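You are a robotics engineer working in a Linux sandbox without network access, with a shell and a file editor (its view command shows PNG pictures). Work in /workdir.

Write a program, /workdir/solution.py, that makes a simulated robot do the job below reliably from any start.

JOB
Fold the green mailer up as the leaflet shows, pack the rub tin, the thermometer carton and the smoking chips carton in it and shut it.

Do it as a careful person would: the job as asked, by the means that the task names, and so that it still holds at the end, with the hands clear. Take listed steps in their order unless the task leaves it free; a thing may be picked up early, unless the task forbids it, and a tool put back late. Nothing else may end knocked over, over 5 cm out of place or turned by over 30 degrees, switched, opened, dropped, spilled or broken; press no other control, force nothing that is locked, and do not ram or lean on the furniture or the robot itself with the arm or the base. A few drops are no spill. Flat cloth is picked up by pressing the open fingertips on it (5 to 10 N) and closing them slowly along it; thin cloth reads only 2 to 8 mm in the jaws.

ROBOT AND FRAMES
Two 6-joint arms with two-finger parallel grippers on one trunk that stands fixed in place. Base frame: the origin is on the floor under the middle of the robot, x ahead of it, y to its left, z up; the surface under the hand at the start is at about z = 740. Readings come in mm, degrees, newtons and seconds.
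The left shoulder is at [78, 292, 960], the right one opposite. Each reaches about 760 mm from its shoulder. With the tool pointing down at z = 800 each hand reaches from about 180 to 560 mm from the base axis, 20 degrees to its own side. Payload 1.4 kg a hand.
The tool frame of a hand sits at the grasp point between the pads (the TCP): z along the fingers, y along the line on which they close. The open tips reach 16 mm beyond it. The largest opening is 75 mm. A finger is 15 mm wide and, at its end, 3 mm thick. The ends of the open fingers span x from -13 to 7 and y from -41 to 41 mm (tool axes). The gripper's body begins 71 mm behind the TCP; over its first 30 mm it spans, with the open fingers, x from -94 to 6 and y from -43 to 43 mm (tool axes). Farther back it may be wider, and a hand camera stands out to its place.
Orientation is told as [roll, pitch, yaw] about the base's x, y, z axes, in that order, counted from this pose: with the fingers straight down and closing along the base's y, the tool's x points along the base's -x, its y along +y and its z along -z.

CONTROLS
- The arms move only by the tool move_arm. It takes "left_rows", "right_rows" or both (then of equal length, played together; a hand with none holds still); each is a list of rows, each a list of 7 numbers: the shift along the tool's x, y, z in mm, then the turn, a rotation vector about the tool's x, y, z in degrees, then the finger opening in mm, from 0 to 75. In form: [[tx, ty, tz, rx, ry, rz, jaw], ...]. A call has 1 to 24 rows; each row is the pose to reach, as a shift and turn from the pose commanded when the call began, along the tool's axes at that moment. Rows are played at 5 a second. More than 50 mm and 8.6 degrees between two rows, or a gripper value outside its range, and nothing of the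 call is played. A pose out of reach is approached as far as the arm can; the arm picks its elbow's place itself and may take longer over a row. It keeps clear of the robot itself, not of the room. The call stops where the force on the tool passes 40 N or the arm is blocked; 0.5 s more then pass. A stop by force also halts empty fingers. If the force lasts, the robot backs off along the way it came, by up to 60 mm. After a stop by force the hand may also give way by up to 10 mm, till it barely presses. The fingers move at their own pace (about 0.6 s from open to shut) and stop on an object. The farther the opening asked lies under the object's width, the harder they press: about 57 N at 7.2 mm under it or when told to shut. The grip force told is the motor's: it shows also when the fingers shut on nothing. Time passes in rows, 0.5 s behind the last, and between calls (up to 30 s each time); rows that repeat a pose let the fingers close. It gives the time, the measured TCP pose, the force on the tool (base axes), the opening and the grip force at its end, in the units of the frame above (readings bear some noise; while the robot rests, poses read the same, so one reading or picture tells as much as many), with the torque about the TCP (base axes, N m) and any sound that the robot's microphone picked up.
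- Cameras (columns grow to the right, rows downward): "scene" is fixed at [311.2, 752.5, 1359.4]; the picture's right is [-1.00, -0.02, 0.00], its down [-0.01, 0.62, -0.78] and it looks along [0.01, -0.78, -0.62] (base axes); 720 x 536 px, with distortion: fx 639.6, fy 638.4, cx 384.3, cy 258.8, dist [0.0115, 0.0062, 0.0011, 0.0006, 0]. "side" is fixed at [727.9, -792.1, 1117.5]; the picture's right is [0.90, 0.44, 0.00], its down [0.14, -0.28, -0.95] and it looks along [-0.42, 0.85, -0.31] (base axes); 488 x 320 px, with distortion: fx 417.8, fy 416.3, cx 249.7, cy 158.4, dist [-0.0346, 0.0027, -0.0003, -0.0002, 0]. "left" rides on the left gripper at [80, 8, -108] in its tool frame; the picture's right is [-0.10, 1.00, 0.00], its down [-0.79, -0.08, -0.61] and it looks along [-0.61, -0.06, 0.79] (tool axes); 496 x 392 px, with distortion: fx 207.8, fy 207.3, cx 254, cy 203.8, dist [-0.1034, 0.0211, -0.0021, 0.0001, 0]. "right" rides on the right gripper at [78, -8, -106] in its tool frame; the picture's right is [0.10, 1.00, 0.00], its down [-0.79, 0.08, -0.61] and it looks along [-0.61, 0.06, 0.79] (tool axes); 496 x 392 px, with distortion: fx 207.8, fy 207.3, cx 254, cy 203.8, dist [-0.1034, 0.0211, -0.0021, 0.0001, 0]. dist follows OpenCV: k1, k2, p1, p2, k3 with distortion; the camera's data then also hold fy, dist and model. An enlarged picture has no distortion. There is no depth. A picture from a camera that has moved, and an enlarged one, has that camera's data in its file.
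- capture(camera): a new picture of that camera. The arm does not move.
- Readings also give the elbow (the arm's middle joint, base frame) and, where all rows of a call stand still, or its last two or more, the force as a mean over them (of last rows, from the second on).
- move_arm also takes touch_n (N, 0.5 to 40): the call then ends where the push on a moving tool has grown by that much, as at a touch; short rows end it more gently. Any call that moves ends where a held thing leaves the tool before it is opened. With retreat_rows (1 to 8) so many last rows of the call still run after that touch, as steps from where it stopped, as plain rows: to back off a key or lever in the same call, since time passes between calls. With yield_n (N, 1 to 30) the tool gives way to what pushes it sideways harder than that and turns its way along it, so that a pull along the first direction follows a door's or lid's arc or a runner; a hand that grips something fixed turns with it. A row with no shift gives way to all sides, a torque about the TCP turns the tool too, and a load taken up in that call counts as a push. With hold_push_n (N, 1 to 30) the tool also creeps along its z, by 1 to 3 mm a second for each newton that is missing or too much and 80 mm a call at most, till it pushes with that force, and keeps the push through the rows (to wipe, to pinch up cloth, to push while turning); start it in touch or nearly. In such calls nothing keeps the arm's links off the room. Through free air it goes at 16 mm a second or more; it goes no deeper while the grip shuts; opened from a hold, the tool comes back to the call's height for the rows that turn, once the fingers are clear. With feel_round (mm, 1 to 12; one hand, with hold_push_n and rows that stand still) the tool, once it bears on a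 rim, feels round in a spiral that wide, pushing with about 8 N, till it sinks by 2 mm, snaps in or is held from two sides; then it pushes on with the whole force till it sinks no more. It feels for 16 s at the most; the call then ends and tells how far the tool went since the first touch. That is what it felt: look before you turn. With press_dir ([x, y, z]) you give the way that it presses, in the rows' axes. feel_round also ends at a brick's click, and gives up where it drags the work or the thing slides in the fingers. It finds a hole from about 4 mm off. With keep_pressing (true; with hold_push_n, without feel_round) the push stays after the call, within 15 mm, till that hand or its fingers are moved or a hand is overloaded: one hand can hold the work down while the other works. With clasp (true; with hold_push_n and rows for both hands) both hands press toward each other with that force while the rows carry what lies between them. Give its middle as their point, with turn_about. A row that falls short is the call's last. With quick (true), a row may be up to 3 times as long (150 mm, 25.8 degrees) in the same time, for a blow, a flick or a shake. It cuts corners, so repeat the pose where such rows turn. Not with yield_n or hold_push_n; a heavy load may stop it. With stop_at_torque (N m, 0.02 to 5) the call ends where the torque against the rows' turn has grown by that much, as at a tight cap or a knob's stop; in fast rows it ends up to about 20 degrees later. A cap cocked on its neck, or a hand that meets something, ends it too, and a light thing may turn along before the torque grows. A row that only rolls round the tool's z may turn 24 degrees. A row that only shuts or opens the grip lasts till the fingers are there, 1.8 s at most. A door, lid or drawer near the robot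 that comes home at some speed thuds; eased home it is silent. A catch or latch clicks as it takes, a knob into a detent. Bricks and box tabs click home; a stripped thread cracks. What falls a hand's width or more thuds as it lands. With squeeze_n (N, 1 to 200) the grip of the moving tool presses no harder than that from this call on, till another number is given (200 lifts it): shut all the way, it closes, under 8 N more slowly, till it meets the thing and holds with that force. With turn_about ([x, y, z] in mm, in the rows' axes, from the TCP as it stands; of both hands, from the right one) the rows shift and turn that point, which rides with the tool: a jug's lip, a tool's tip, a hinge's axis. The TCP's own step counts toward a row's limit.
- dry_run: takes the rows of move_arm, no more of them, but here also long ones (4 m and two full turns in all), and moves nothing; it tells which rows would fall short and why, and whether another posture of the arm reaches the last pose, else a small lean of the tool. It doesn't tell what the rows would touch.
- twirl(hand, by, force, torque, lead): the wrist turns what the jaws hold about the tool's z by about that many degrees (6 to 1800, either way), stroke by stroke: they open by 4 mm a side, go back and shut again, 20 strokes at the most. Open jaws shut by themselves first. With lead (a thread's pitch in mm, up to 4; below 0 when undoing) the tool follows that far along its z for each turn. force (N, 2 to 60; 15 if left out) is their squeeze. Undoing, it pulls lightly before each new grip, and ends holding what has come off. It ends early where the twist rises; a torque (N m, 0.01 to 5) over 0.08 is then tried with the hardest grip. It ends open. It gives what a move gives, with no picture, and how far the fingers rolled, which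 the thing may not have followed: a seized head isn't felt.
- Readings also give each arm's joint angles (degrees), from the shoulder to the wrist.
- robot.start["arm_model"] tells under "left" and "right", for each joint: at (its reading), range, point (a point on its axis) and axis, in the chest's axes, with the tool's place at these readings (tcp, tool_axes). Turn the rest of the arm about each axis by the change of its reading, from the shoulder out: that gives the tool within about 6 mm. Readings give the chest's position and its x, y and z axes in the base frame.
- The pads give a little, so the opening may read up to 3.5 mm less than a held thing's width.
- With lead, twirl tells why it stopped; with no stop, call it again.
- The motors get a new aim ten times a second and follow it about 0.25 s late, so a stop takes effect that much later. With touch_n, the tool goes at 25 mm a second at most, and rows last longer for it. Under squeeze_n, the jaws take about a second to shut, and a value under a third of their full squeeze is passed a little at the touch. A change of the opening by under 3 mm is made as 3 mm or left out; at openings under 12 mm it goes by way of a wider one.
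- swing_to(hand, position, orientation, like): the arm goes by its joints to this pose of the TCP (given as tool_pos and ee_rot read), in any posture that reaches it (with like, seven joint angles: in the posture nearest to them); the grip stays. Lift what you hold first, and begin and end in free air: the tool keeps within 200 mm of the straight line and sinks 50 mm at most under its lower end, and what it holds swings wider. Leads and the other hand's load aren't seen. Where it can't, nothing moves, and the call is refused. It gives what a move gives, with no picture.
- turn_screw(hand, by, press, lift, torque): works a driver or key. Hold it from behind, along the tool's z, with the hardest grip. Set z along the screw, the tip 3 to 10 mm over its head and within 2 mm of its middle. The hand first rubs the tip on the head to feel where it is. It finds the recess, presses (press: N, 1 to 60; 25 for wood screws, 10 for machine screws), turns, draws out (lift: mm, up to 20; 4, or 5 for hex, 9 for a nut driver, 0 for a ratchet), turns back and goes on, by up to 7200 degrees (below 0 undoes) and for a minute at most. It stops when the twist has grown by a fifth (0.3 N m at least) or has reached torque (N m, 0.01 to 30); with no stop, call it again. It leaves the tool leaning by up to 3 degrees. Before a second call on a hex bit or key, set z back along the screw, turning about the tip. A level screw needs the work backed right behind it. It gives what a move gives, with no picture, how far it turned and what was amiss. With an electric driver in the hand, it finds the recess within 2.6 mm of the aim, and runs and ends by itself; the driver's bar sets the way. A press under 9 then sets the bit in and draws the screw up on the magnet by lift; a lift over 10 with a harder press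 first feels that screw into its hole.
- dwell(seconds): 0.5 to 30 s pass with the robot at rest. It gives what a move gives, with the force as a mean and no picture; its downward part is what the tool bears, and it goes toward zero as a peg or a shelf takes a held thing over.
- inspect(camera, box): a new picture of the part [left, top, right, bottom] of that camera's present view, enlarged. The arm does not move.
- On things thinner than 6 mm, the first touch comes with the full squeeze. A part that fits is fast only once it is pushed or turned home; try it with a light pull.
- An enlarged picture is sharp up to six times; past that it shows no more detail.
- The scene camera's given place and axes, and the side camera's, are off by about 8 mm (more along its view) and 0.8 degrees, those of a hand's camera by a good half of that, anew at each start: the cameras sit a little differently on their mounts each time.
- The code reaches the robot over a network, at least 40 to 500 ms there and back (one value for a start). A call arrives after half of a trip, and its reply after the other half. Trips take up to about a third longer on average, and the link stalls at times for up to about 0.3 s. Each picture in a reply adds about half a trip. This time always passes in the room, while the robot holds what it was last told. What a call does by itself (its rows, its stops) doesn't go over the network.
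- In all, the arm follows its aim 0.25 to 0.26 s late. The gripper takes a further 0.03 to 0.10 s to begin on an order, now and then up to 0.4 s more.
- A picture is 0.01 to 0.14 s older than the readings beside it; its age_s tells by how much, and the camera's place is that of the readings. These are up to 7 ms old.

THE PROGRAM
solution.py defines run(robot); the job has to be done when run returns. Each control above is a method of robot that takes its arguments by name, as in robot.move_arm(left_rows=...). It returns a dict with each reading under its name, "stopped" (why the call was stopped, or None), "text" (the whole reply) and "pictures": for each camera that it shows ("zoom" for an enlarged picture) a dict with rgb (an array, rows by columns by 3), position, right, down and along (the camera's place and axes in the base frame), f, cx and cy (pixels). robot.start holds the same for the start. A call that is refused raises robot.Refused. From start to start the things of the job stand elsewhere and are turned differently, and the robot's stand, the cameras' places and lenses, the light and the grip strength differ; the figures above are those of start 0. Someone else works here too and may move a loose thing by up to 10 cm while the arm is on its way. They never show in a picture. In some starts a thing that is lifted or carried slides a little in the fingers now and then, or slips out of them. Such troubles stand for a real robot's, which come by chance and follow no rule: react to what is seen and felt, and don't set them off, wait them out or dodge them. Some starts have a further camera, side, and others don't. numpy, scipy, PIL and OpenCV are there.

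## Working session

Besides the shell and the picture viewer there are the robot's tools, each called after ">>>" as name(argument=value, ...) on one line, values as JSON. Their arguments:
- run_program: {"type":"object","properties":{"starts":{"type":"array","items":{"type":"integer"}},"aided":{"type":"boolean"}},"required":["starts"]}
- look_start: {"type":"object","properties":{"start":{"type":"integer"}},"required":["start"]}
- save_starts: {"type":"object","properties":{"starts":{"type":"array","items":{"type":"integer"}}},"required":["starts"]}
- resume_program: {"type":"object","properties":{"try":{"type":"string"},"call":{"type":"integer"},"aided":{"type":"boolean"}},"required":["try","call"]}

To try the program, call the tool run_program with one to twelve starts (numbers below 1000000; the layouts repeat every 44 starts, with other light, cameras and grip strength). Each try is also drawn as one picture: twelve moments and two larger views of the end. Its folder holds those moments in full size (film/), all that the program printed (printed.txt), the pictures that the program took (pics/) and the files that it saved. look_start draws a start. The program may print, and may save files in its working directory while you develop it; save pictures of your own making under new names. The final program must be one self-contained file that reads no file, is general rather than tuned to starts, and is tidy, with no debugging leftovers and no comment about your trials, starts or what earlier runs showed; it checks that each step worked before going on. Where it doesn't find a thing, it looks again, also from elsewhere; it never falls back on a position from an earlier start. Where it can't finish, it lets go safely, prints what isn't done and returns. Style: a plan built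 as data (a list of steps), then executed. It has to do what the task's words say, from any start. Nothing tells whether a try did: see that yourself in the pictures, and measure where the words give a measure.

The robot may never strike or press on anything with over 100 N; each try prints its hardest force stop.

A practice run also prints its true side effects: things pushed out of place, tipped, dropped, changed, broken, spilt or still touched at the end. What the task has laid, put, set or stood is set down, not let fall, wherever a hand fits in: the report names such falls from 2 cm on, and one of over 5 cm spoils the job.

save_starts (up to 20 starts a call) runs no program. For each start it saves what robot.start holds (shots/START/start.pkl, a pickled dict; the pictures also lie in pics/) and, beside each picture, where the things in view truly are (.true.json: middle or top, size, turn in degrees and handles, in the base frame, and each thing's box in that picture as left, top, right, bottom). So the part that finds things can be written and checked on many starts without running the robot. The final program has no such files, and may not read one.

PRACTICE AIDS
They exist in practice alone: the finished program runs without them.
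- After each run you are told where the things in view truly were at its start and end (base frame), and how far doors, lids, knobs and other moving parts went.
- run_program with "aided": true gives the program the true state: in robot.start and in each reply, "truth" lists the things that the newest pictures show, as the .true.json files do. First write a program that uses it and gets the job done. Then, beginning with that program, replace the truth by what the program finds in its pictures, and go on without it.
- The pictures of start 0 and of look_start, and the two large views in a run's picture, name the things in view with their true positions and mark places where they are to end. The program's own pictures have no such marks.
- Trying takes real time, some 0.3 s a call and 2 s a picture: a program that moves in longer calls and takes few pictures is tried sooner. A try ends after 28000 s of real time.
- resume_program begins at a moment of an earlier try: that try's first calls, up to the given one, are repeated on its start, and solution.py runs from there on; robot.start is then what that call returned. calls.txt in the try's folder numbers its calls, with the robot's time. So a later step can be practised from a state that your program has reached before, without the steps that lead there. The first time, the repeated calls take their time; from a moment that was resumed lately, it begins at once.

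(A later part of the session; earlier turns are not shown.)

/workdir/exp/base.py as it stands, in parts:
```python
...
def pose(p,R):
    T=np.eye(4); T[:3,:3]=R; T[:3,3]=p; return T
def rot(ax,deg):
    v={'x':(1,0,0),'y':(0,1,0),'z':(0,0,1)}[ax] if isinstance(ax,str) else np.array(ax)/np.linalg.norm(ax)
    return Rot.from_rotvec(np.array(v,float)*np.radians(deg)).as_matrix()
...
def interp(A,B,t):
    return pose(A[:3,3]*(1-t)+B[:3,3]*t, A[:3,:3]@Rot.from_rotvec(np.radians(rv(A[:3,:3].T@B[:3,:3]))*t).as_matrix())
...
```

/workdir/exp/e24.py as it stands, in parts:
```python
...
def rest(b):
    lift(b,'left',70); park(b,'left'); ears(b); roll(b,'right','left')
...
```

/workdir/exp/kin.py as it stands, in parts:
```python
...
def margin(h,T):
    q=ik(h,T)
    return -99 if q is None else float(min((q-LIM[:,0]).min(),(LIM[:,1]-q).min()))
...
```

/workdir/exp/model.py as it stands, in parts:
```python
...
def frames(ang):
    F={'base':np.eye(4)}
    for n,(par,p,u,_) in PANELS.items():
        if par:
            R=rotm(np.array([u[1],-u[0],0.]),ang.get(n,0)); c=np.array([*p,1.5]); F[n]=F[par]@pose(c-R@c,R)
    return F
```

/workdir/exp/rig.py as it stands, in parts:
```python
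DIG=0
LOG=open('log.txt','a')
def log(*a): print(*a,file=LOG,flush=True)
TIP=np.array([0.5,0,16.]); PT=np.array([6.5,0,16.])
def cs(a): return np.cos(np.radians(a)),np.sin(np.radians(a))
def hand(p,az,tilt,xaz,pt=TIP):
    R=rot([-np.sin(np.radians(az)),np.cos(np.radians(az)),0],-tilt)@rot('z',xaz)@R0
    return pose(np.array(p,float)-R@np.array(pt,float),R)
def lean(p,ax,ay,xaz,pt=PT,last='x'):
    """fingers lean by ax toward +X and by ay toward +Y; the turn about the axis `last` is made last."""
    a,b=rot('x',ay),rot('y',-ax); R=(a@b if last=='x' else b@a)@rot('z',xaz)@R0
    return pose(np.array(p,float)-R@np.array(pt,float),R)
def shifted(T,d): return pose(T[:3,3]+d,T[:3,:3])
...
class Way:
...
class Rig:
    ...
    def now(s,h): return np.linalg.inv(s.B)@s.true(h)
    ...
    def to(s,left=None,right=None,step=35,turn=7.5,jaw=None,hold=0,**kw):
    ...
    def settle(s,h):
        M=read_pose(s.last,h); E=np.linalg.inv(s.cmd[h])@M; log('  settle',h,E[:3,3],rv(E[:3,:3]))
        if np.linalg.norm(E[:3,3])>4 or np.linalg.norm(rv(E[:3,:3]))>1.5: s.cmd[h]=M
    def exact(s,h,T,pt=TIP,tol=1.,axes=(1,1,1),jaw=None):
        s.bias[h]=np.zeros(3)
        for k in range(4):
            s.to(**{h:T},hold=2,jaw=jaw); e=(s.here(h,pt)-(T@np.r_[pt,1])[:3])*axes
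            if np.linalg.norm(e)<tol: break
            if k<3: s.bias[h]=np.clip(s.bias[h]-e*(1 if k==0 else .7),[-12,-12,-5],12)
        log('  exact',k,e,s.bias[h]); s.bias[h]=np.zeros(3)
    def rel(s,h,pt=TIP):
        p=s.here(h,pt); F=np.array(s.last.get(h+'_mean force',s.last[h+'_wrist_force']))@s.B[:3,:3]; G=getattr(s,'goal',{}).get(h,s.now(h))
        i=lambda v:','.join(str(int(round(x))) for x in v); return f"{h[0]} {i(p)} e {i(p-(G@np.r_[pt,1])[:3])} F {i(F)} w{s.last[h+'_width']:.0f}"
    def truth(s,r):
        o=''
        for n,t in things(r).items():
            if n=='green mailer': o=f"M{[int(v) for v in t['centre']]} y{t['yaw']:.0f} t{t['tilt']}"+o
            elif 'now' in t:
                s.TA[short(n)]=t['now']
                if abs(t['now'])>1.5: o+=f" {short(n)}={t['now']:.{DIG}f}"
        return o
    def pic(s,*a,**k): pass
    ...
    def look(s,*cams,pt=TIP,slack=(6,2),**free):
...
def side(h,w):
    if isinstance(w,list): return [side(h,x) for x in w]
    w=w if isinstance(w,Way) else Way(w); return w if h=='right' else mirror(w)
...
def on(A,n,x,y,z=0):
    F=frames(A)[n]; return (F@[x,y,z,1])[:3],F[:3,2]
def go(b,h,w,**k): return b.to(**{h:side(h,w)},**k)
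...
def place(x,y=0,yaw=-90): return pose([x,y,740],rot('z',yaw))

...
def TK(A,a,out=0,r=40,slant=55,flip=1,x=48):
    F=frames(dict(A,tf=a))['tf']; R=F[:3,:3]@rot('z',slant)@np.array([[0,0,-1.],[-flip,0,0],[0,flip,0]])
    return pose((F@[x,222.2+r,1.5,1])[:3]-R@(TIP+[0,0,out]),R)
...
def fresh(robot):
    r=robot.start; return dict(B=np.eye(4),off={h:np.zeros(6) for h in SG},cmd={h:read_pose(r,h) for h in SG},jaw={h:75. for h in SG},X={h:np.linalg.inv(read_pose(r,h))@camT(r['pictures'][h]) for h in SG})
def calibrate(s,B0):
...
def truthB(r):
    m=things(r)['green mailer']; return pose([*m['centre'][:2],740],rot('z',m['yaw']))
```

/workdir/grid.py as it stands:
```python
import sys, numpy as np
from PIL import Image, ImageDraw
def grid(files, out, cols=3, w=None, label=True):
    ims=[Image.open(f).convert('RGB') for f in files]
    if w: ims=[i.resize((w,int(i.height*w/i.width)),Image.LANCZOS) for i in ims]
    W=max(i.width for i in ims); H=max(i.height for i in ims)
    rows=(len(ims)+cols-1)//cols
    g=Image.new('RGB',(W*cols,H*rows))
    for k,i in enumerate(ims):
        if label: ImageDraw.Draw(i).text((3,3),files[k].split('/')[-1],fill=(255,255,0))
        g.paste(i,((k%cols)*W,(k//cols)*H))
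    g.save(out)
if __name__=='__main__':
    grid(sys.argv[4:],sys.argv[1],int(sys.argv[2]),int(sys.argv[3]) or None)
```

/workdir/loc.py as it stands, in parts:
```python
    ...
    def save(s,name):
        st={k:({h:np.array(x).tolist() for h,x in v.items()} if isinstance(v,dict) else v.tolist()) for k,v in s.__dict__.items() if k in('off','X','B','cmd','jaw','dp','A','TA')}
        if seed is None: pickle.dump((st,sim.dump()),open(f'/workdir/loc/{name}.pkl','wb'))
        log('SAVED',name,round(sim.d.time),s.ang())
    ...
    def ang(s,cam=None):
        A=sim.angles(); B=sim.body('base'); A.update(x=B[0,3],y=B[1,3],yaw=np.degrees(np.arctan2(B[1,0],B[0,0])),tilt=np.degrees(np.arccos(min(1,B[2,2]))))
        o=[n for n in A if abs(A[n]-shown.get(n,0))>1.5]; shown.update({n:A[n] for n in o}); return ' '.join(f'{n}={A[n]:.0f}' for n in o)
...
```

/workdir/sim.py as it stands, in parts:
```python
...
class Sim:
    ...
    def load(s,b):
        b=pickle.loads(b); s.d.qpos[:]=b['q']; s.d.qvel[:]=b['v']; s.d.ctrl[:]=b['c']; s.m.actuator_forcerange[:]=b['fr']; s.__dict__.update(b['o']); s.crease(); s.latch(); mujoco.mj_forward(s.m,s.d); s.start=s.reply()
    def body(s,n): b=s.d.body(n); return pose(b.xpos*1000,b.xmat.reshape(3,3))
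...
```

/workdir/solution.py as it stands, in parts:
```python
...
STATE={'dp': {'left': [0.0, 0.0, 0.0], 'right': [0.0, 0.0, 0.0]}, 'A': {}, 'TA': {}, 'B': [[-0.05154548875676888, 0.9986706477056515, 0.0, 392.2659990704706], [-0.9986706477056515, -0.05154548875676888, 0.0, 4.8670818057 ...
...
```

View /workdir/runs/039_start60/z.png

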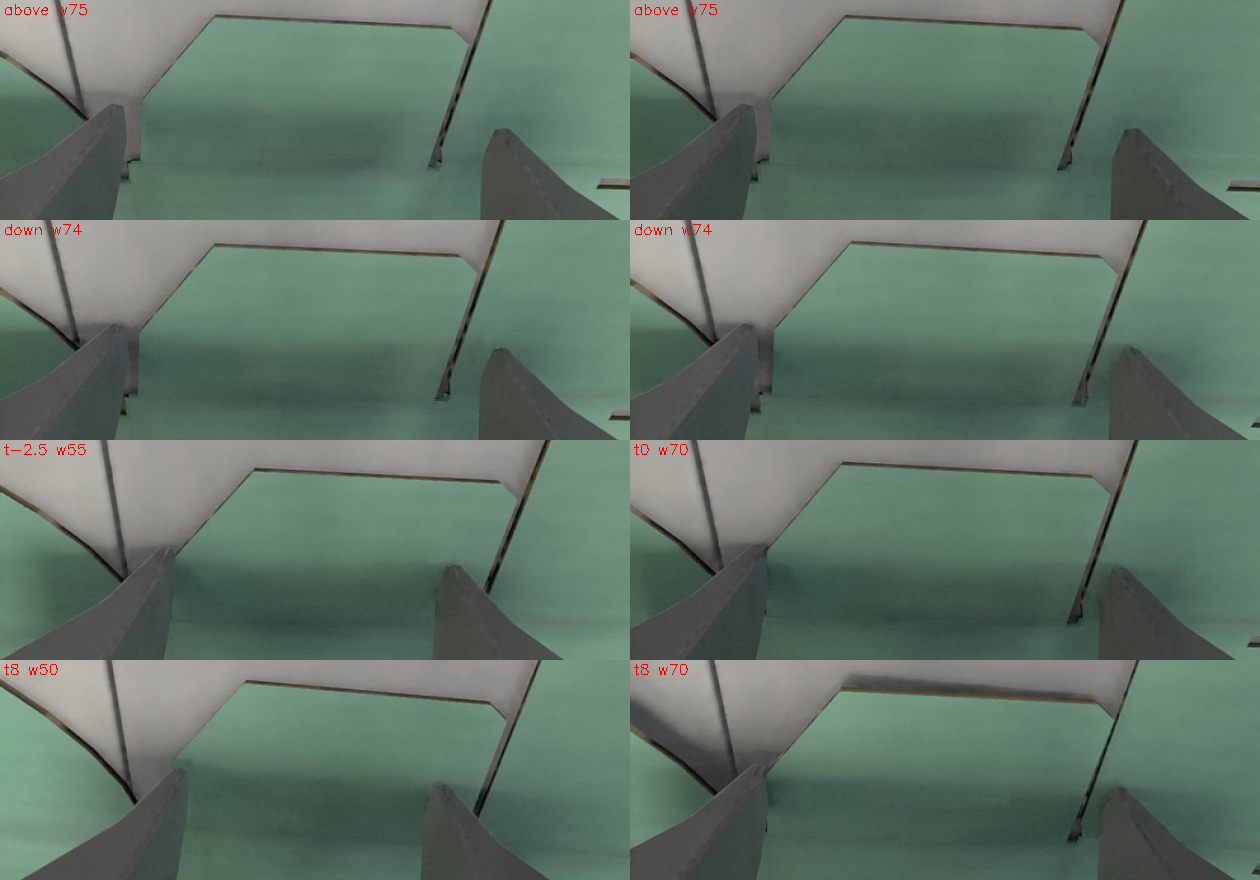

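```bash
cd /workdir
cat > exp/e25.py <<'E'
DIG=1
def trial(b,h,E,az,xaz,name,upto,S=8,P=30,gap=2.5,pre=0):
    u=np.r_[cs(az),0]; sg=np.sign(np.r_[cs(xaz+90),0]@u)
    OU=np.array([.5,37.5*sg,16]); IN=np.array([.5,-39*sg,16]); p=np.r_[E,0]+gap*u
    O=lambda z: hand([p[0],p[1],z],az,-3,xaz,OU)
    q=p-76.3*u
    I=lambda t,f,pt=IN: Way(hand([q[0],q[1],5.5],az,t,xaz,IN),[0,0,-f],pt)
    b.to(**{h:O(14)},hold=3,jaw=75); b.look(h,pt=OU,slack=(15,4),**{name:2})
    b.exact(h,O(8),OU,axes=(1,1,0))
    b.to(**{h:[I(-3,0,TIP),I(-3,4,TIP),I(-3,12,TIP)]},hold=1,step=4); t0=np.degrees(np.arcsin(b.now(h)[:3,2]@u))
    b.to(**{h:I(t0-pre,P)},hold=2,step=10); o=f'{name} pre{pre} t0 {t0:.1f} {b.rel(h,IN)}:'
    for ts,s in (([0,0,0],4),([1,2,3,4,5],4),([5,5,7,9],S),(np.arange(12,upto+1,3),S)):
        if len(ts)==0: break
        b.to(**{h:[I(t0-pre+t,P) for t in ts]},hold=1,jaw=50,squeeze_n=s); b.truth(b.last)
        o+=f" {np.degrees(np.arcsin(b.now(h)[:3,2]@u))-t0:.1f}:w{b.last[h+'_width']:.1f}:{b.TA.get(name,0):.0f}"
    log(o,'g',b.last[h+'_gripper_force'])
    if upto<12: b.to(**{h:I(t0+2,P)},hold=1); b.to(**{h:I(t0+2,3)},jaw=75,hold=1); b.to(**{h:O(20)})
    else: b.to(**{h:I(t0+upto,6)},jaw=75,hold=1); b.to(**{h:shifted(b.goal[h],np.array([5,0,25])-12*u)},step=15); b.A[name]=13
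def run(robot):
    b=Rig(robot,fresh(robot)); calibrate(b,truthB(robot.start)); b.to(left=lean([-210,0,110],30,0,0),right=lean([130,-60,90],0,0,150))
    for pre in (0,1,-1): trial(b,'right',[108,-120],-90,180,'fw',9,pre=pre)
    trial(b,'right',[108,-120],-90,180,'fw',39)
    b.to(right=hand([110,0,60],0,0,180))
    for pre in (0,1,-1): trial(b,'right',[108,120],90,180,'bw',9,pre=pre)
    trial(b,'right',[108,120],90,180,'bw',51,S=9)
E
./mk.sh exp/base.py exp/kin.py exp/vis.py exp/model.py exp/fit.py exp/rig.py exp/e25.py; cat > lgs.sh <<'E'
#!/bin/bash
# usage: lgs.sh [grep -v pattern] [width]: logs of all starts of the last run
cd /workdir; n=$(ls runs | tail -1 | cut -d_ -f1)
for d in runs/${n}_*; do echo "== $d"; grep -v "${1:-^$}" $d/log.txt | sed 's/  */ /g; s/\[ /[/g' | cut -c1-${2:-170}; done
E
chmod +x lgs.sh
```

```text
(no output)
```

>>> run_program(starts=[104,26,28], aided=true)

```text
start 104: the program ran to its end; ended at 208 s after 115 calls; force stops 0; side effects: none; picture: runs/040_start104/film.png
truly, at the start (base frame, mm): green mailer middle [384.0, 6.0, 741.0], turned -92.0 degrees; rub tin middle [377.0, 312.0, 748.0], turned 58.0 degrees; green mailer inside top [388.0, 6.0, 743.0], turned -92.0 degrees; thermometer carton middle [599.0, -280.0, 748.0], turned 98.0 degrees; smoking chips carton middle [612.0, 310.0, 748.0], turned -140.0 degrees; green mailer right front ear middle [294.0, -103.0, 741.0], turned to -0.0 degrees (shut 90.0, open 0.0); green mailer right outer wall middle [379.0, -122.0, 741.0], turned to -0.0 degrees (shut 90.0, open 0.0); green mailer right wall top middle [377.0, -161.0, 741.0], turned to -0.0 degrees (shut 90.0, open 0.0); green mailer front wall middle [297.0, 10.0, 741.0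], turned to 0.0 degrees (shut 90.0, open 0.0); green mailer right inner wall middle [376.0, -199.0, 741.0], turned to -0.0 degrees (shut 90.0, open 0.0); green mailer right back ear middle [465.0, -110.0, 741.0], turned to 0.0 degrees (shut 90.0, open 0.0); green mailer back wall middle [471.0, 3.0, 741.0], turned to -0.0 degrees (shut 90.0, open 0.0); green mailer left front ear middle [303.0, 123.0, 741.0], turned to -0.0 degrees (shut 90.0, open 0.0); green mailer left wall top middle [391.0, 174.0, 741.0], turned to -0.0 degrees (shut 90.0, open 0.0); green mailer left inner wall middle [393.0, 212.0, 741.0], turned to -0.0 degrees (shut 90.0, open 0.0); green mailer left outer wall middle [389.0, 135.0, 741.0], turned to -0.0 degrees (shut 90.0, open 0.0)
truly, at the end (base frame, mm): green mailer middle [385.0, 5.0, 753.0], turned -93.0 degrees; rub tin middle [377.0, 312.0, 748.0], turned 58.0 degrees; green mailer inside top [389.0, 5.0, 754.0], turned -93.0 degrees; thermometer carton middle [599.0, -280.0, 748.0], turned 98.0 degrees; smoking chips carton middle [612.0, 310.0, 748.0], turned -140.0 degrees; green mailer right back ear middle [462.0, -112.0, 742.0], turned to -0.2 degrees (shut 90.0, open 0.0); green mailer right outer wall middle [377.0, -124.0, 753.0], turned to 0.0 degrees (shut 90.0, open 0.0); green mailer right wall top middle [375.0, -163.0, 753.0], turned to 0.2 degrees (shut 90.0, open 0.0); green mailer left inner wall middle [396.0, 210.0, 754.0], turned to 0.1 degrees (shut 90.0, open 0.0); green mailer right inner wall middle [373.0, -200.0, 754.0], turned to 0.0 degrees (shut 90.0, open 0.0); green mailer left wall top middle [394.0, 173.0, 753.0], turned to 0.1 degrees (shut 90.0, open 0.0); green mailer back wall middle [470.0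, 0.0, 742.0], turned to 13.6 degrees (shut 90.0, open 0.0); green mailer right front ear middle [298.0, -103.0, 781.0], turned to 1.3 degrees (shut 90.0, open 0.0); green mailer right lid wing middle [549.0, -113.0, 743.0], turned to 0.9 degrees (shut 90.0, open 0.0); green mailer left outer wall middle [392.0, 134.0, 753.0], turned to 0.0 degrees (shut 90.0, open 0.0); green mailer left front ear middle [311.0, 122.0, 781.0], turned to -0.0 degrees (shut 90.0, open 0.0)
truly, parts that move: green mailer right front ear turns from 90 (shut) to 0 (open) degrees: -0 at the start, -0 to 7.2 on the way, 1.3 at the end; green mailer right outer wall turns from 90 (shut) to 0 (open) degrees: -0 at the start, -0 to 2.5 on the way, 0 at the end; green mailer right wall top turns from 90 (shut) to 0 (open) degrees: -0 at the start, -0 to 0.2 on the way, 0.2 at the end; green mailer front wall turns from 90 (shut) to 0 (open) degrees: 0 at the start, 0 to 40.3 on the way, 14.7 at the end; green mailer right inner wall turns from 90 (shut) to 0 (open) degrees: -0 at the start, -0 to -0 on the way, 0 at the end; green mailer right back ear turns from 90 (shut) to 0 (open) degrees: 0 at the start, -0.2 to 10.1 on the way, -0.2 at the end; green mailer back wall turns from 90 (shut) to 0 (open) degrees: -0 at the start, -0 to 49.1 on the way, 13.6 at the end; green mailer left front ear turns from 90 (shut) to 0 (open) degrees: -0 at the start, -0 to -0 on the way, -0 at the end

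start 26: the program ran to its end; ended at 202 s after 108 calls; force stops 0; side effects: none; picture: runs/040_start26/film.png
truly, at the start (base frame, mm): green mailer middle [360.0, 74.0, 741.0], turned -95.0 degrees; rub tin middle [304.0, 475.0, 748.0], turned -178.0 degrees; green mailer inside top [364.0, 73.0, 743.0], turned -95.0 degrees; thermometer carton middle [400.0, -317.0, 748.0], turned 82.0 degrees; smoking chips carton middle [541.0, 381.0, 748.0], turned 38.0 degrees; green mailer right front ear middle [265.0, -31.0, 741.0], turned to -0.0 degrees (shut 90.0, open 0.0); green mailer right outer wall middle [349.0, -55.0, 741.0], turned to -0.0 degrees (shut 90.0, open 0.0); green mailer front wall middle [274.0, 81.0, 741.0], turned to 0.0 degrees (shut 90.0, open 0.0); green mailer right wall top middle [345.0, -94.0, 741.0], turned to -0.0 degrees (shut 90.0, open 0.0); green mailer left front ear middle [285.0, 194.0, 741.0], turned to -0.0 degrees (shut 90.0, open 0.0); green mailer right inner wall middle [342.0, -131.0, 741.0], turned to -0.0 degrees (shut 90.0, open 0.0); green mailer left wall top middle [376.0, 241.0, 741.0], turned to -0.0 degrees (shut 90.0, open 0.0); green mailer left inner wall middle [379.0, 279.0, 741.0], turned to -0.0 degrees (shut 90.0, open 0.0); green mailer left outer wall middle [372.0, 202.0, 741.0], turned to -0.0 degrees (shut 90.0, open 0.0); green mailer right back ear middle [435.0, -46.0, 741.0], turned to 0.0 degrees (shut 90.0, open 0.0); green mailer back wall middle [447.0, 66.0, 741.0], turned to -0.0 degrees (shut 90.0, open 0.0)
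truly, at the end (base frame, mm): green mailer middle [360.0, 73.0, 742.0], turned -95.0 degrees; rub tin middle [304.0, 475.0, 748.0], turned -178.0 degrees; green mailer inside top [364.0, 72.0, 743.0], turned -95.0 degrees; thermometer carton middle [400.0, -317.0, 748.0], turned 82.0 degrees; smoking chips carton middle [541.0, 381.0, 748.0], turned 38.0 degrees; green mailer right back ear middle [435.0, -47.0, 742.0], turned to 0.1 degrees (shut 90.0, open 0.0); green mailer right outer wall middle [348.0, -56.0, 742.0], turned to -0.0 degrees (shut 90.0, open 0.0); green mailer right wall top middle [345.0, -95.0, 742.0], turned to 0.2 degrees (shut 90.0, open 0.0); green mailer left inner wall middle [378.0, 278.0, 742.0], turned to -0.0 degrees (shut 90.0, open 0.0); green mailer right inner wall middle [342.0, -132.0, 742.0], turned to 0.0 degrees (shut 90.0, open 0.0); green mailer back wall middle [447.0, 65.0, 742.0], turned to 0.5 degrees (shut 90.0, open 0.0); green mailer left wall top middle [375.0, 240.0, 742.0], turned to -0.0 degrees (shut 90.0, open 0.0); green mailer right lid wing middle [521.0, -50.0, 742.0], turned to 0.5 degrees (shut 90.0, open 0.0); green mailer right front ear middle [266.0, -32.0, 750.0], turned to 0.2 degrees (shut 90.0, open 0.0); green mailer left outer wall middle [372.0, 201.0, 742.0], turned to 0.0 degrees (shut 90.0, open 0.0); green mailer lid middle [532.0, 57.0, 742.0], turned to -0.8 degrees (shut 90.0, open 0.0)
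truly, parts that move: green mailer right front ear turns from 90 (shut) to 0 (open) degrees: -0 at the start, -0 to 7.6 on the way, 0.2 at the end; green mailer right outer wall turns from 90 (shut) to 0 (open) degrees: -0 at the start, -0 to 0.7 on the way, -0 at the end; green mailer front wall turns from 90 (shut) to 0 (open) degrees: 0 at the start, 0 to 39.8 on the way, 14.4 at the end; green mailer right wall top turns from 90 (shut) to 0 (open) degrees: -0 at the start, -0 to 0.2 on the way, 0.2 at the end; green mailer left front ear turns from 90 (shut) to 0 (open) degrees: -0 at the start, -0 to -0 on the way, -0 at the end; green mailer right inner wall turns from 90 (shut) to 0 (open) degrees: -0 at the start, -0 to -0 on the way, 0 at the end; green mailer left wall top turns from 90 (shut) to 0 (open) degrees: -0 at the start, -0 to -0 on the way, -0 at the end; green mailer left inner wall turns from 90 (shut) to 0 (open) degrees: -0 at the start, -0 to -0 on the way, -0 at the end

start 28: the program ran to its end; ended at 237 s after 113 calls; force stops 0; side effects: none; picture: runs/040_start28/film.png
truly, at the start (base frame, mm): green mailer middle [431.0, -2.0, 741.0], turned -108.0 degrees; rub tin middle [330.0, 348.0, 748.0], turned -103.0 degrees; green mailer inside top [434.0, -3.0, 743.0], turned -108.0 degrees; thermometer carton middle [608.0, -301.0, 748.0], turned 2.0 degrees; smoking chips carton middle [489.0, 343.0, 748.0], turned 128.0 degrees; green mailer left front ear middle [385.0, 132.0, 741.0], turned to -0.0 degrees (shut 90.0, open 0.0); green mailer left outer wall middle [471.0, 121.0, 741.0], turned to -0.0 degrees (shut 90.0, open 0.0); green mailer left wall top middle [484.0, 158.0, 741.0], turned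 to -0.0 degrees (shut 90.0, open 0.0); green mailer left inner wall middle [496.0, 194.0, 741.0], turned to -0.0 degrees (shut 90.0, open 0.0); green mailer front wall middle [348.0, 26.0, 741.0], turned to 0.0 degrees (shut 90.0, open 0.0); green mailer left back ear middle [547.0, 78.0, 741.0], turned to 0.0 degrees (shut 90.0, open 0.0); green mailer right front ear middle [314.0, -82.0, 741.0], turned to -0.0 degrees (shut 90.0, open 0.0); green mailer back wall middle [513.0, -29.0, 741.0], turned to -0.0 degrees (shut 90.0, open 0.0); green mailer right inner wall middle [365.0, -197.0, 741.0], turned to -0.0 degrees (shut 90.0, open 0.0); green mailer right wall top middle [377.0, -161.0, 741.0], turned to -0.0 degrees (shut 90.0, open 0.0); green mailer right outer wall middle [390.0, -124.0, 741.0], turned to -0.0 degrees (shut 90.0, open 0.0)
truly, at the end (base frame, mm): green mailer middle [431.0, -2.0, 753.0], turned -109.0 degrees; rub tin middle [330.0, 348.0, 748.0], turned -103.0 degrees; green mailer inside top [435.0, -3.0, 754.0], turned -109.0 degrees; thermometer carton middle [608.0, -301.0, 748.0], turned 2.0 degrees; smoking chips carton middle [489.0, 343.0, 748.0], turned 128.0 degrees; green mailer right back ear middle [473.0, -136.0, 742.0], turned to -0.2 degrees (shut 90.0, open 0.0); green mailer right outer wall middle [388.0, -123.0, 753.0], turned to -0.0 degrees (shut 90.0, open 0.0); green mailer right wall top middle [376.0, -160.0, 753.0], turned to 0.2 degrees (shut 90.0, open 0.0); green mailer left inner wall middle [498.0, 193.0, 753.0], turned to -0.0 degrees (shut 90.0, open 0.0); green mailer left wall top middle [486.0, 157.0, 753.0], turned to -0.0 degrees (shut 90.0, open 0.0); green mailer right inner wall middle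 [363.0, -196.0, 753.0], turned to 0.0 degrees (shut 90.0, open 0.0); green mailer right front ear middle [318.0, -82.0, 781.0], turned to 1.0 degrees (shut 90.0, open 0.0); green mailer back wall middle [512.0, -30.0, 742.0], turned to 13.6 degrees (shut 90.0, open 0.0); green mailer right lid wing middle [556.0, -160.0, 743.0], turned to 1.2 degrees (shut 90.0, open 0.0); green mailer left outer wall middle [473.0, 120.0, 753.0], turned to 0.1 degrees (shut 90.0, open 0.0); green mailer left front ear middle [392.0, 131.0, 781.0], turned to -0.0 degrees (shut 90.0, open 0.0)
truly, parts that move: green mailer left front ear turns from 90 (shut) to 0 (open) degrees: -0 at the start, -0 to -0 on the way, -0 at the end; green mailer left outer wall turns from 90 (shut) to 0 (open) degrees: -0 at the start, -0 to 0.1 on the way, 0.1 at the end; green mailer left wall top turns from 90 (shut) to 0 (open) degrees: -0 at the start, -0 to -0 on the way, -0 at the end; green mailer left inner wall turns from 90 (shut) to 0 (open) degrees: -0 at the start, -0 to -0 on the way, -0 at the end; green mailer front wall turns from 90 (shut) to 0 (open) degrees: 0 at the start, 0 to 40.4 on the way, 14.9 at the end; green mailer left back ear turns from 90 (shut) to 0 (open) degrees: 0 at the start, 0 to 0 on the way, 0 at the end; green mailer right front ear turns from 90 (shut) to 0 (open) degrees: -0 at the start, -0 to 7.8 on the way, 1 at the end; green mailer back wall turns from 90 (shut) to 0 (open) degrees: -0 at the start, -0 to 48.1 on the way, 13.6 at the end
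```

```bash
cd /workdir && ./lgs.sh 'exact\|look\|^cal'
```

```text
== runs/040_start104
fw pre0 t0 -2.3 r 113,-54,0 e 5,-8,-6 F 0,0,29 w75: 1.5:w70.0:0 4.9:w70.0:4 9.0:w70.0:8 g 5.6
fw pre1 t0 -2.3 r 111,-53,0 e 3,-7,-6 F 0,3,29 w75: 1.5:w72.6:1 4.8:w70.3:4 8.4:w70.0:8 g 5.0
fw pre-1 t0 -2.4 r 111,-52,0 e 3,-6,-5 F 0,0,29 w75: 1.8:w71.6:1 5.7:w71.3:5 9.2:w71.3:9 g 4.3
fw pre0 t0 -2.5 r 110,-52,0 e 2,-6,-5 F 1,2,29 w75: 1.8:w72.3:1 5.0:w71.6:4 8.6:w71.3:8 38.2:w69.0:40 g 6.2
bw pre0 t0 -3.0 r 107,45,3 e -1,-2,-3 F 1,-5,29 w74: 0.6:w72.3:0 4.0:w71.9:4 7.7:w71.6:8 g 10.4
bw pre1 t0 -2.9 r 108,45,2 e 0,-1,-4 F 1,-7,29 w74: 0.2:w67.7:0 3.6:w67.7:4 7.5:w67.7:7 g 5.5
bw pre-1 t0 -3.0 r 109,43,2 e 1,-3,-4 F -2,2,29 w75: 0.3:w72.9:0 4.4:w72.6:4 8.1:w72.3:8 g 10.0
bw pre0 t0 -3.0 r 108,45,2 e 0,-1,-3 F 1,-6,29 w74: 0.6:w72.3:0 3.8:w71.3:4 7.6:w71.3:8 49.2:w64.0:49 g 9.6
== runs/040_start26
fw pre0 t0 -1.9 r 111,-51,1 e 3,-5,-5 F 1,-1,28 w75: 0.9:w71.8:0 4.9:w71.4:4 8.4:w71.4:8 g 5.8
fw pre1 t0 -2.2 r 110,-52,1 e 2,-5,-4 F -2,3,29 w74: 1.0:w72.2:1 3.9:w71.4:4 7.8:w71.4:8 g 5.6
fw pre-1 t0 -2.0 r 112,-51,-1 e 4,-5,-7 F 0,-2,29 w75: 1.9:w71.1:1 5.8:w71.1:5 9.2:w71.1:8 g 4.6
fw pre0 t0 -2.3 r 110,-51,0 e 2,-5,-6 F 1,0,28 w75: 1.3:w70.7:1 5.1:w70.7:5 8.7:w70.7:9 38.1:w68.4:40 g 3.6
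bw pre0 t0 -2.8 r 110,45,-1 e 2,-1,-6 F -3,2,28 w75: 0.4:w71.1:0 4.0:w71.1:4 7.6:w71.1:8 g 5.7
bw pre1 t0 -2.9 r 108,46,0 e 0,0,-5 F 2,-7,29 w74: 0.5:w72.2:0 3.1:w71.1:2 6.8:w71.1:6 g 5.5
bw pre-1 t0 -2.9 r 108,44,-1 e 0,-3,-6 F -3,2,29 w75: 0.5:w72.6:0 4.6:w72.2:4 8.1:w72.2:8 g 5.6
bw pre0 t0 -2.7 r 108,47,0 e 0,1,-6 F 0,-1,29 w75: 0.4:w72.2:0 4.0:w70.7:4 7.6:w70.3:7 47.3:w50.9:1 g 0.1
== runs/040_start28
fw pre0 t0 -2.2 r 111,-51,1 e 3,-5,-4 F 1,0,28 w75: 0.9:w71.1:0 4.8:w70.9:4 8.6:w70.9:8 g 5.4
fw pre1 t0 -2.5 r 111,-50,1 e 3,-4,-5 F -2,5,30 w74: 1.3:w72.5:1 3.4:w72.0:3 7.3:w71.6:7 g 10.6
fw pre-1 t0 -2.3 r 112,-49,1 e 4,-3,-4 F 0,0,29 w75: 1.2:w71.5:1 5.2:w71.3:5 8.8:w71.1:9 g 4.4
fw pre0 t0 -2.3 r 111,-51,0 e 3,-5,-5 F 0,0,28 w75: 1.0:w72.5:1 5.1:w70.9:5 9.0:w70.9:9 38.2:w68.6:40 g 6.8
bw pre0 t0 -2.9 r 108,46,1 e 0,0,-5 F 1,-3,29 w74: 0.6:w72.4:0 3.8:w71.6:4 7.6:w71.5:8 g 5.3
bw pre1 t0 -3.0 r 108,45,1 e 0,-1,-4 F 2,-8,29 w74: 0.7:w69.7:0 3.0:w69.7:3 7.0:w69.3:7 g 10.8
bw pre-1 t0 -2.7 r 110,46,0 e 2,-1,-6 F -3,2,29 w75: 0.7:w71.1:0 4.7:w70.9:5 8.1:w70.7:8 g 5.0
bw pre0 t0 -3.1 r 109,44,0 e 1,-2,-5 F 2,-7,29 w74: 0.9:w73.1:-0 3.6:w72.9:3 7.2:w72.7:7 48.7:w64.4:48 g 7.5
```

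```bash
cd /workdir
python3 grid.py v/g.png 4 400 shots/{0,1,9,12,20,22,24,26,27,32,35,39}/pics/*scene.png; python3 - <<'P'
import pickle,numpy as np
np.set_printoptions(precision=2,suppress=True)
P=[pickle.load(open(f'/workdir/shots/{s}/start.pkl','rb'))['pictures'] for s in range(48)]
A=np.array([[*p['scene']['position'],*p['scene']['along'],p['scene']['f']] for p in P]); print(A.min(0),A.max(0),sum('side' in p for p in P),{p['scene']['rgb'].shape for p in P})
P
```

```text
[ -125.2  -1381.    1336.5     -0.51    -0.81    -0.86   491.1 ] [ 839.8  1300.1  1988.8     0.49    0.81   -0.57  765.9 ] 48 {(536, 720, 3)}
```

View /workdir/v/g.png

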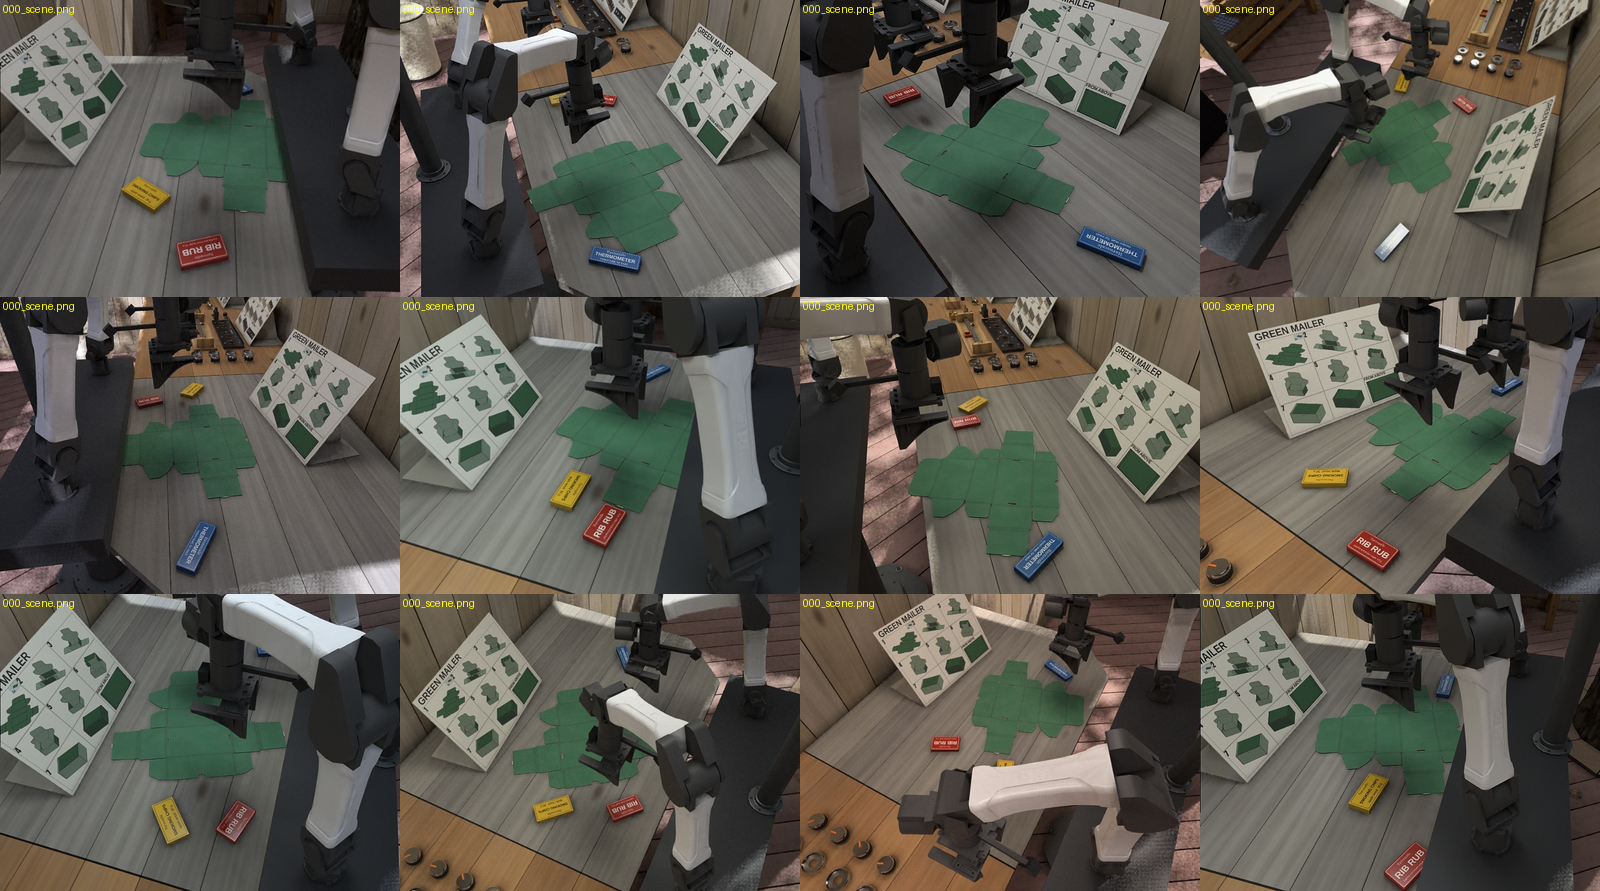

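```bash
cd /workdir
cat > exp/e26.py <<'E'
MUTE=r'[fb]e\|.(ow|wt|iw)|base\||thermo|smoking\|rub|rub\|smok|bw\|.[iw][wt]|fw\|.[iw][wt]'
def park(b,*hs): b.to(**{h:side(h,lean([185,-40,150],-15,0,160)) for h in hs},hold=4); [b.settle(h) for h in hs]
def both(b,w,**k): return b.to(left=side('left',w),right=side('right',w),**k)
def tuck1(b,h,top=92):
    A=dict(b.A); G=lambda a,out=0,f=0: Way(TK(dict(A,l=A.get('l',0)+np.interp(a,[0,60],[0,2])),a,out,slant=45),f*np.array([0,.35,-1]))
    go(b,h,G(0,70),jaw=40); go(b,h,G(0),hold=1); go(b,h,G(0),jaw=0,squeeze_n=25,hold=3); log('grasp',b.rel(h),b.ang('scene'))
    for a0,a1 in((0,30),(30,top)): go(b,h,[G(a,0,np.interp(a,[0,15],[2,5])) for a in np.linspace(a0,a1,int((a1-a0)/7))],hold=1); log('bent',b.rel(h),b.ang('scene'))
    b.pic(az=0,at=(0,0,120))
    go(b,h,[G(a,0,np.interp(a,[48,top],[0,5])) for a in np.linspace(top,48,7)]); go(b,h,G(48),jaw=40,hold=2); go(b,h,G(48,65)); b.A['tf']=46; log('rest',b.ang(h))
def WK(A,a,out=0,f=0,slant=20):
    F=frames(dict(A,rlw=a))['rlw']; R=F[:3,:3]@rot('z',slant)@np.array([[0,0,-1.],[-1,0,0],[0,1,0]])
    return Way(pose((F@[122,176,1.5,1])[:3]-R@(TIP+[0,0,out]),R),[0,0,-f])
def WG(A,a,f=0,gap=0,r=43,out=0):
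    p,n=on(dict(A,rlw=a),'rlw',82+r,168,0); L=frames(A)['l']; p=p-n*(1.5+gap); d=(p-(L@[0,168,0,1])[:3])@L[:3,2]
    jaw=np.clip(d+np.interp(a,[90,120,170],[12,3,-2]),7,58) if a>=90 else 56
    R=L[:3,:3]@rot('x',-90)@hand([0,0,0],180,78,180)[:3,:3]; pt=np.array([.5,(jaw/2+1.6)*-np.sign(R[1,1]),17])
    return Way(pose(p+[out,0,out*.3]-R@pt,R),[-f,0,-.3*f],pt,jaw)
def wings(b,top=172):
    A=dict(b.A); both(b,WK(A,0,60),jaw=40); both(b,WK(A,0),hold=1); both(b,WK(A,0),jaw=0,squeeze_n=20,hold=3); log('grasp',b.rel('left'),b.rel('right'),b.ang('scene')); b.pic(az=-90,at=(0,0,100),fov=600)
    both(b,[WK(A,a,f=1) for a in np.linspace(0,94,14)],hold=1); log('bent',b.rel('left'),b.rel('right'),b.ang('scene')); b.pic(az=-90,at=(0,0,100),fov=600)
    both(b,[WK(A,a) for a in np.linspace(94,48,7)]); both(b,WK(A,48),jaw=30,hold=2); both(b,WK(A,48,50)); log('rest',b.ang('scene'))
    both(b,WG(A,46,out=45),hold=2); b.look('left','right',l=4,rlw=6,llw=6); A=dict(b.A); both(b,WG(A,46,0,6),hold=1,squeeze_n=15)
    for t0,t1 in ((46,90),(90,130),(130,top)): both(b,[WG(A,t,np.interp(t,[46,90,130,150,170],[0,2.8,3.5,3,0])) for t in np.linspace(t0,t1,6)],step=10,hold=2); log('wing',b.rel('left'),b.rel('right'),b.ang('scene')); b.pic(az=-60,el=40,at=(0,0,100))
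    both(b,WG(A,top),jaw=0,hold=2); log(b.ang('scene'))
    both(b,[WG(A,t,0) for t in np.linspace(160,90,6)]+[WG(A,90,out=70)],step=15); b.A.update(rlw=92,llw=92); log('wings',b.ang('scene'))
def items():
    B=sim.body('base')
    for i,n in enumerate(('thermometer carton','smoking chips carton','rub tin')):
        a=sim.m.joint(n).qposadr[0]; sim.d.qpos[a:a+3]=(B@[0,5,11.2+16.1*i,1])[:3]/1000; sim.d.qpos[a+3:a+7]=sim.d.qpos[3:7]
    sim.run(.3)
def run(robot):
    b=Rig(robot,STATE)
    if 'tf' not in b.A:
        if 'sim' in globals(): items()
        park(b,'left','right'); b.look('left','scene',l=4,bw=2,tf=3); tuck1(b,'left'); park(b,'left'); b.save('t1')
    if 'rlw' not in b.A: b.look('left','right',l=4,tf=6); wings(b); park(b,'left','right'); b.save('w')
E
echo "new:x=430,fw=89,bw=89,rfe=89,lfe=89,rbe=89,lbe=89,row=90,low=90,rwt=90,lwt=90,riw=90,liw=90" > box.start; python3 loc.py $(cat box.start) exp/e26.py 2>&1 | grep -v settle | cut -c1-240
```

```text
   >> sound: click r
   >> sound: click l
grasp l -47,54,212 e 1,-1,0 F 1,2,1 w3 fw=89 bw=89 rfe=90 rbe=90 row=90 rwt=90 riw=90 lfe=90 lbe=90 low=90 lwt=90 liw=90 x=428 y=5 yaw=-90 {Ltip-|tf:14 Lmid-|tf:11 Ltip+|tf:12 Lmid+|tf:12}
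bent l -49,30,203 e -1,-2,-3 F 1,-1,6 w3 l=3 tf=28 {Ltip-|tf:16 Lmid-|tf:11 Ltip+|tf:12 Lmid+|tf:13}
ERR left limit [428.2  64.  909.3] [  33.9   45.5  153.1 -102.3   80.2  -90.4]
real 3 sim 11
```

```bash
cd /workdir && cat > env.py <<'E'
import os
for _f in ('base','kin','vis','model','fit','rig'):
    _s=open(f'/workdir/exp/{_f}.py').read().replace("open('log.txt','a')","open('/tmp/log.txt','a')"); exec(_s)
E
python3 - <<'P'
exec(open('env.py').read())
for bx in (410,430,450):
  B=place(bx,0)
  for flip in (1,-1):
    for sl in (30,45,60,75,90):
        print(bx,flip,sl,[int(margin('right',B@TK({'bw':89},a,slant=sl,flip=flip))) for a in (0,30,60,80,100,120,140)])
P
```

```text
410 1 30 [31, 40, 27, 4, -28, -46, -53]
410 1 45 [30, 54, 28, 7, -32, -51, -58]
410 1 60 [15, 57, 34, 13, -31, -53, -59]
410 1 75 [-6, 52, 43, 22, -26, -52, -59]
410 1 90 [-99, 37, 43, 31, -23, -52, -58]
410 -1 30 [8, 11, 18, 11, -14, -34, -47]
410 -1 45 [10, 11, 17, 8, -24, -45, -57]
410 -1 60 [8, 8, 14, 8, -32, -54, -63]
410 -1 75 [5, 3, 10, 12, -35, -59, -67]
410 -1 90 [-6, -3, 1, 15, -36, -63, -69]
430 1 30 [31, 40, 32, 7, -24, -42, -49]
430 1 45 [26, 53, 32, 9, -28, -47, -54]
430 1 60 [10, 56, 37, 15, -27, -49, -55]
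430 1 75 [-99, 51, 46, 23, -23, -48, -55]
430 1 90 [-99, 36, 45, 34, -20, -48, -54]
430 -1 30 [9, 12, 18, 14, -10, -30, -43]
430 -1 45 [11, 12, 18, 11, -20, -41, -53]
430 -1 60 [9, 9, 15, 11, -27, -49, -59]
430 -1 75 [6, 5, 11, 14, -31, -55, -63]
430 -1 90 [-99, -1, 3, 17, -32, -59, -65]
450 1 30 [30, 39, 36, 10, -20, -38, -46]
450 1 45 [21, 52, 36, 11, -24, -43, -50]
450 1 60 [-99, 55, 41, 16, -23, -45, -52]
450 1 75 [-99, 50, 49, 24, -20, -45, -51]
450 1 90 [-99, 35, 47, 36, -16, -44, -50]
450 -1 30 [10, 12, 19, 17, -7, -26, -39]
450 -1 45 [11, 12, 18, 14, -16, -37, -49]
450 -1 60 [10, 10, 16, 13, -23, -45, -55]
450 -1 75 [0, 6, 12, 16, -27, -51, -59]
450 -1 90 [-99, 0, 5, 18, -28, -54, -61]
```

```bash
cd /workdir && sed -i 's/def tuck1(b,h,top=92)/def tuck1(b,h,top=82)/; s/np.interp(a,\[0,60\],\[0,2\]))/np.interp(a,[0,60],[0,-2]))/; s/np.interp(a,\[48,top\],\[0,5\])) for a in np.linspace(top,48,7)\]); go(b,h,G(48),jaw=40,hold=2); go(b,h,G(48,65)); b.A\[.tf.\]=46/np.interp(a,[42,top],[0,5])) for a in np.linspace(top,42,7)]); go(b,h,G(42),jaw=40,hold=2); go(b,h,G(42,65)); b.A["tf"]=40/' exp/e26.py; python3 loc.py $(cat box.start) exp/e26.py 2>&1 | grep -v 'settle\|click' | cut -c1-260
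```

```text
grasp l -47,54,212 e 1,-1,0 F 1,2,1 w3 fw=89 bw=89 rfe=90 rbe=90 row=90 rwt=90 riw=90 lfe=90 lbe=90 low=90 lwt=90 liw=90 x=428 y=5 yaw=-90 {Ltip-|tf:14 Lmid-|tf:11 Ltip+|tf:12 Lmid+|tf:12}
bent l -49,35,204 e -1,-2,-3 F 1,0,6 w3 l=2 tf=27 {Ltip-|tf:16 Lmid-|tf:11 Ltip+|tf:12 Lmid+|tf:13}
bent l -49,18,175 e -1,0,-5 F 0,-1,6 w3 tf=80 tilt=2 {Ltip-|tf:15 Lmid-|tf:10 Ltip+|tf:15 Lmid+|tf:15}
rest l=0 tf=41 tilt=0 {Ltip-|tf:12 Lmid-|tf:11 Ltip+|tf:16 Lmid+|tf:14}
SAVED t1 21 
grasp l -122,54,125 e 0,1,-1 F 0,1,0 w3 r 121,53,125 e -1,0,-1 F 0,1,0 w3  {Rtip-|rlw:12 Rmid-|rlw:10 Rtip+|rlw:15 Ltip-|llw:30 Ltip+|llw:38 Lmid+|llw:24 Rmid+|rlw:12 Lmid-|llw:12}
bent l -80,13,126 e 0,0,-1 F -1,0,1 w3 r 80,13,126 e 0,-1,-1 F 1,-1,1 w3 rlw=94 llw=94 {Rtip-|rlw:27 Rmid-|rlw:10 Rtip+|rlw:26 Rmid+|rlw:9 Ltip-|llw:29 Lmid-|llw:8 Ltip+|llw:28 Lmid+|llw:6}
rest rlw=48 llw=48 x=426 {Rtip-|rlw:24 Rtip+|rlw:21 Ltip-|llw:25 Ltip+|llw:23 Lmid+|llw:1 Lmid-|llw:6}
wing l -86,40,117 e 0,-1,-1 F -4,2,0 w56 r 86,40,117 e 0,-1,-1 F 4,2,0 w56 rlw=90 llw=90 x=424 {Rtip+|rlw:3 Ltip-|llw:3}
wing l -59,40,117 e -1,0,-1 F -5,1,1 w38 r 59,40,118 e 1,0,-1 F 5,0,1 w38 rlw=132 llw=132 {Rtip+|rlw:3 Ltip-|llw:3}
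wing l -50,52,118 e -9,2,0 F -4,-2,1 w9 r 49,52,118 e 8,1,0 F 4,-2,1 w9 tf=38 rlw=171 llw=172 {Rtip+|rlw:6 Ltip-|llw:6 Lmid+|l:3 Rmid-|l:3}
 {Lmid+|l:2 Rmid-|l:3 Rtip+|rlw:4 Ltip-|llw:3}
wings rlw=95 llw=95 x=428 y=4 {Lmid+|l:2 Rmid-|l:4 Rtip+|rlw:4 Ltip-|llw:4}
SAVED w 51 
real 16 sim 51
```

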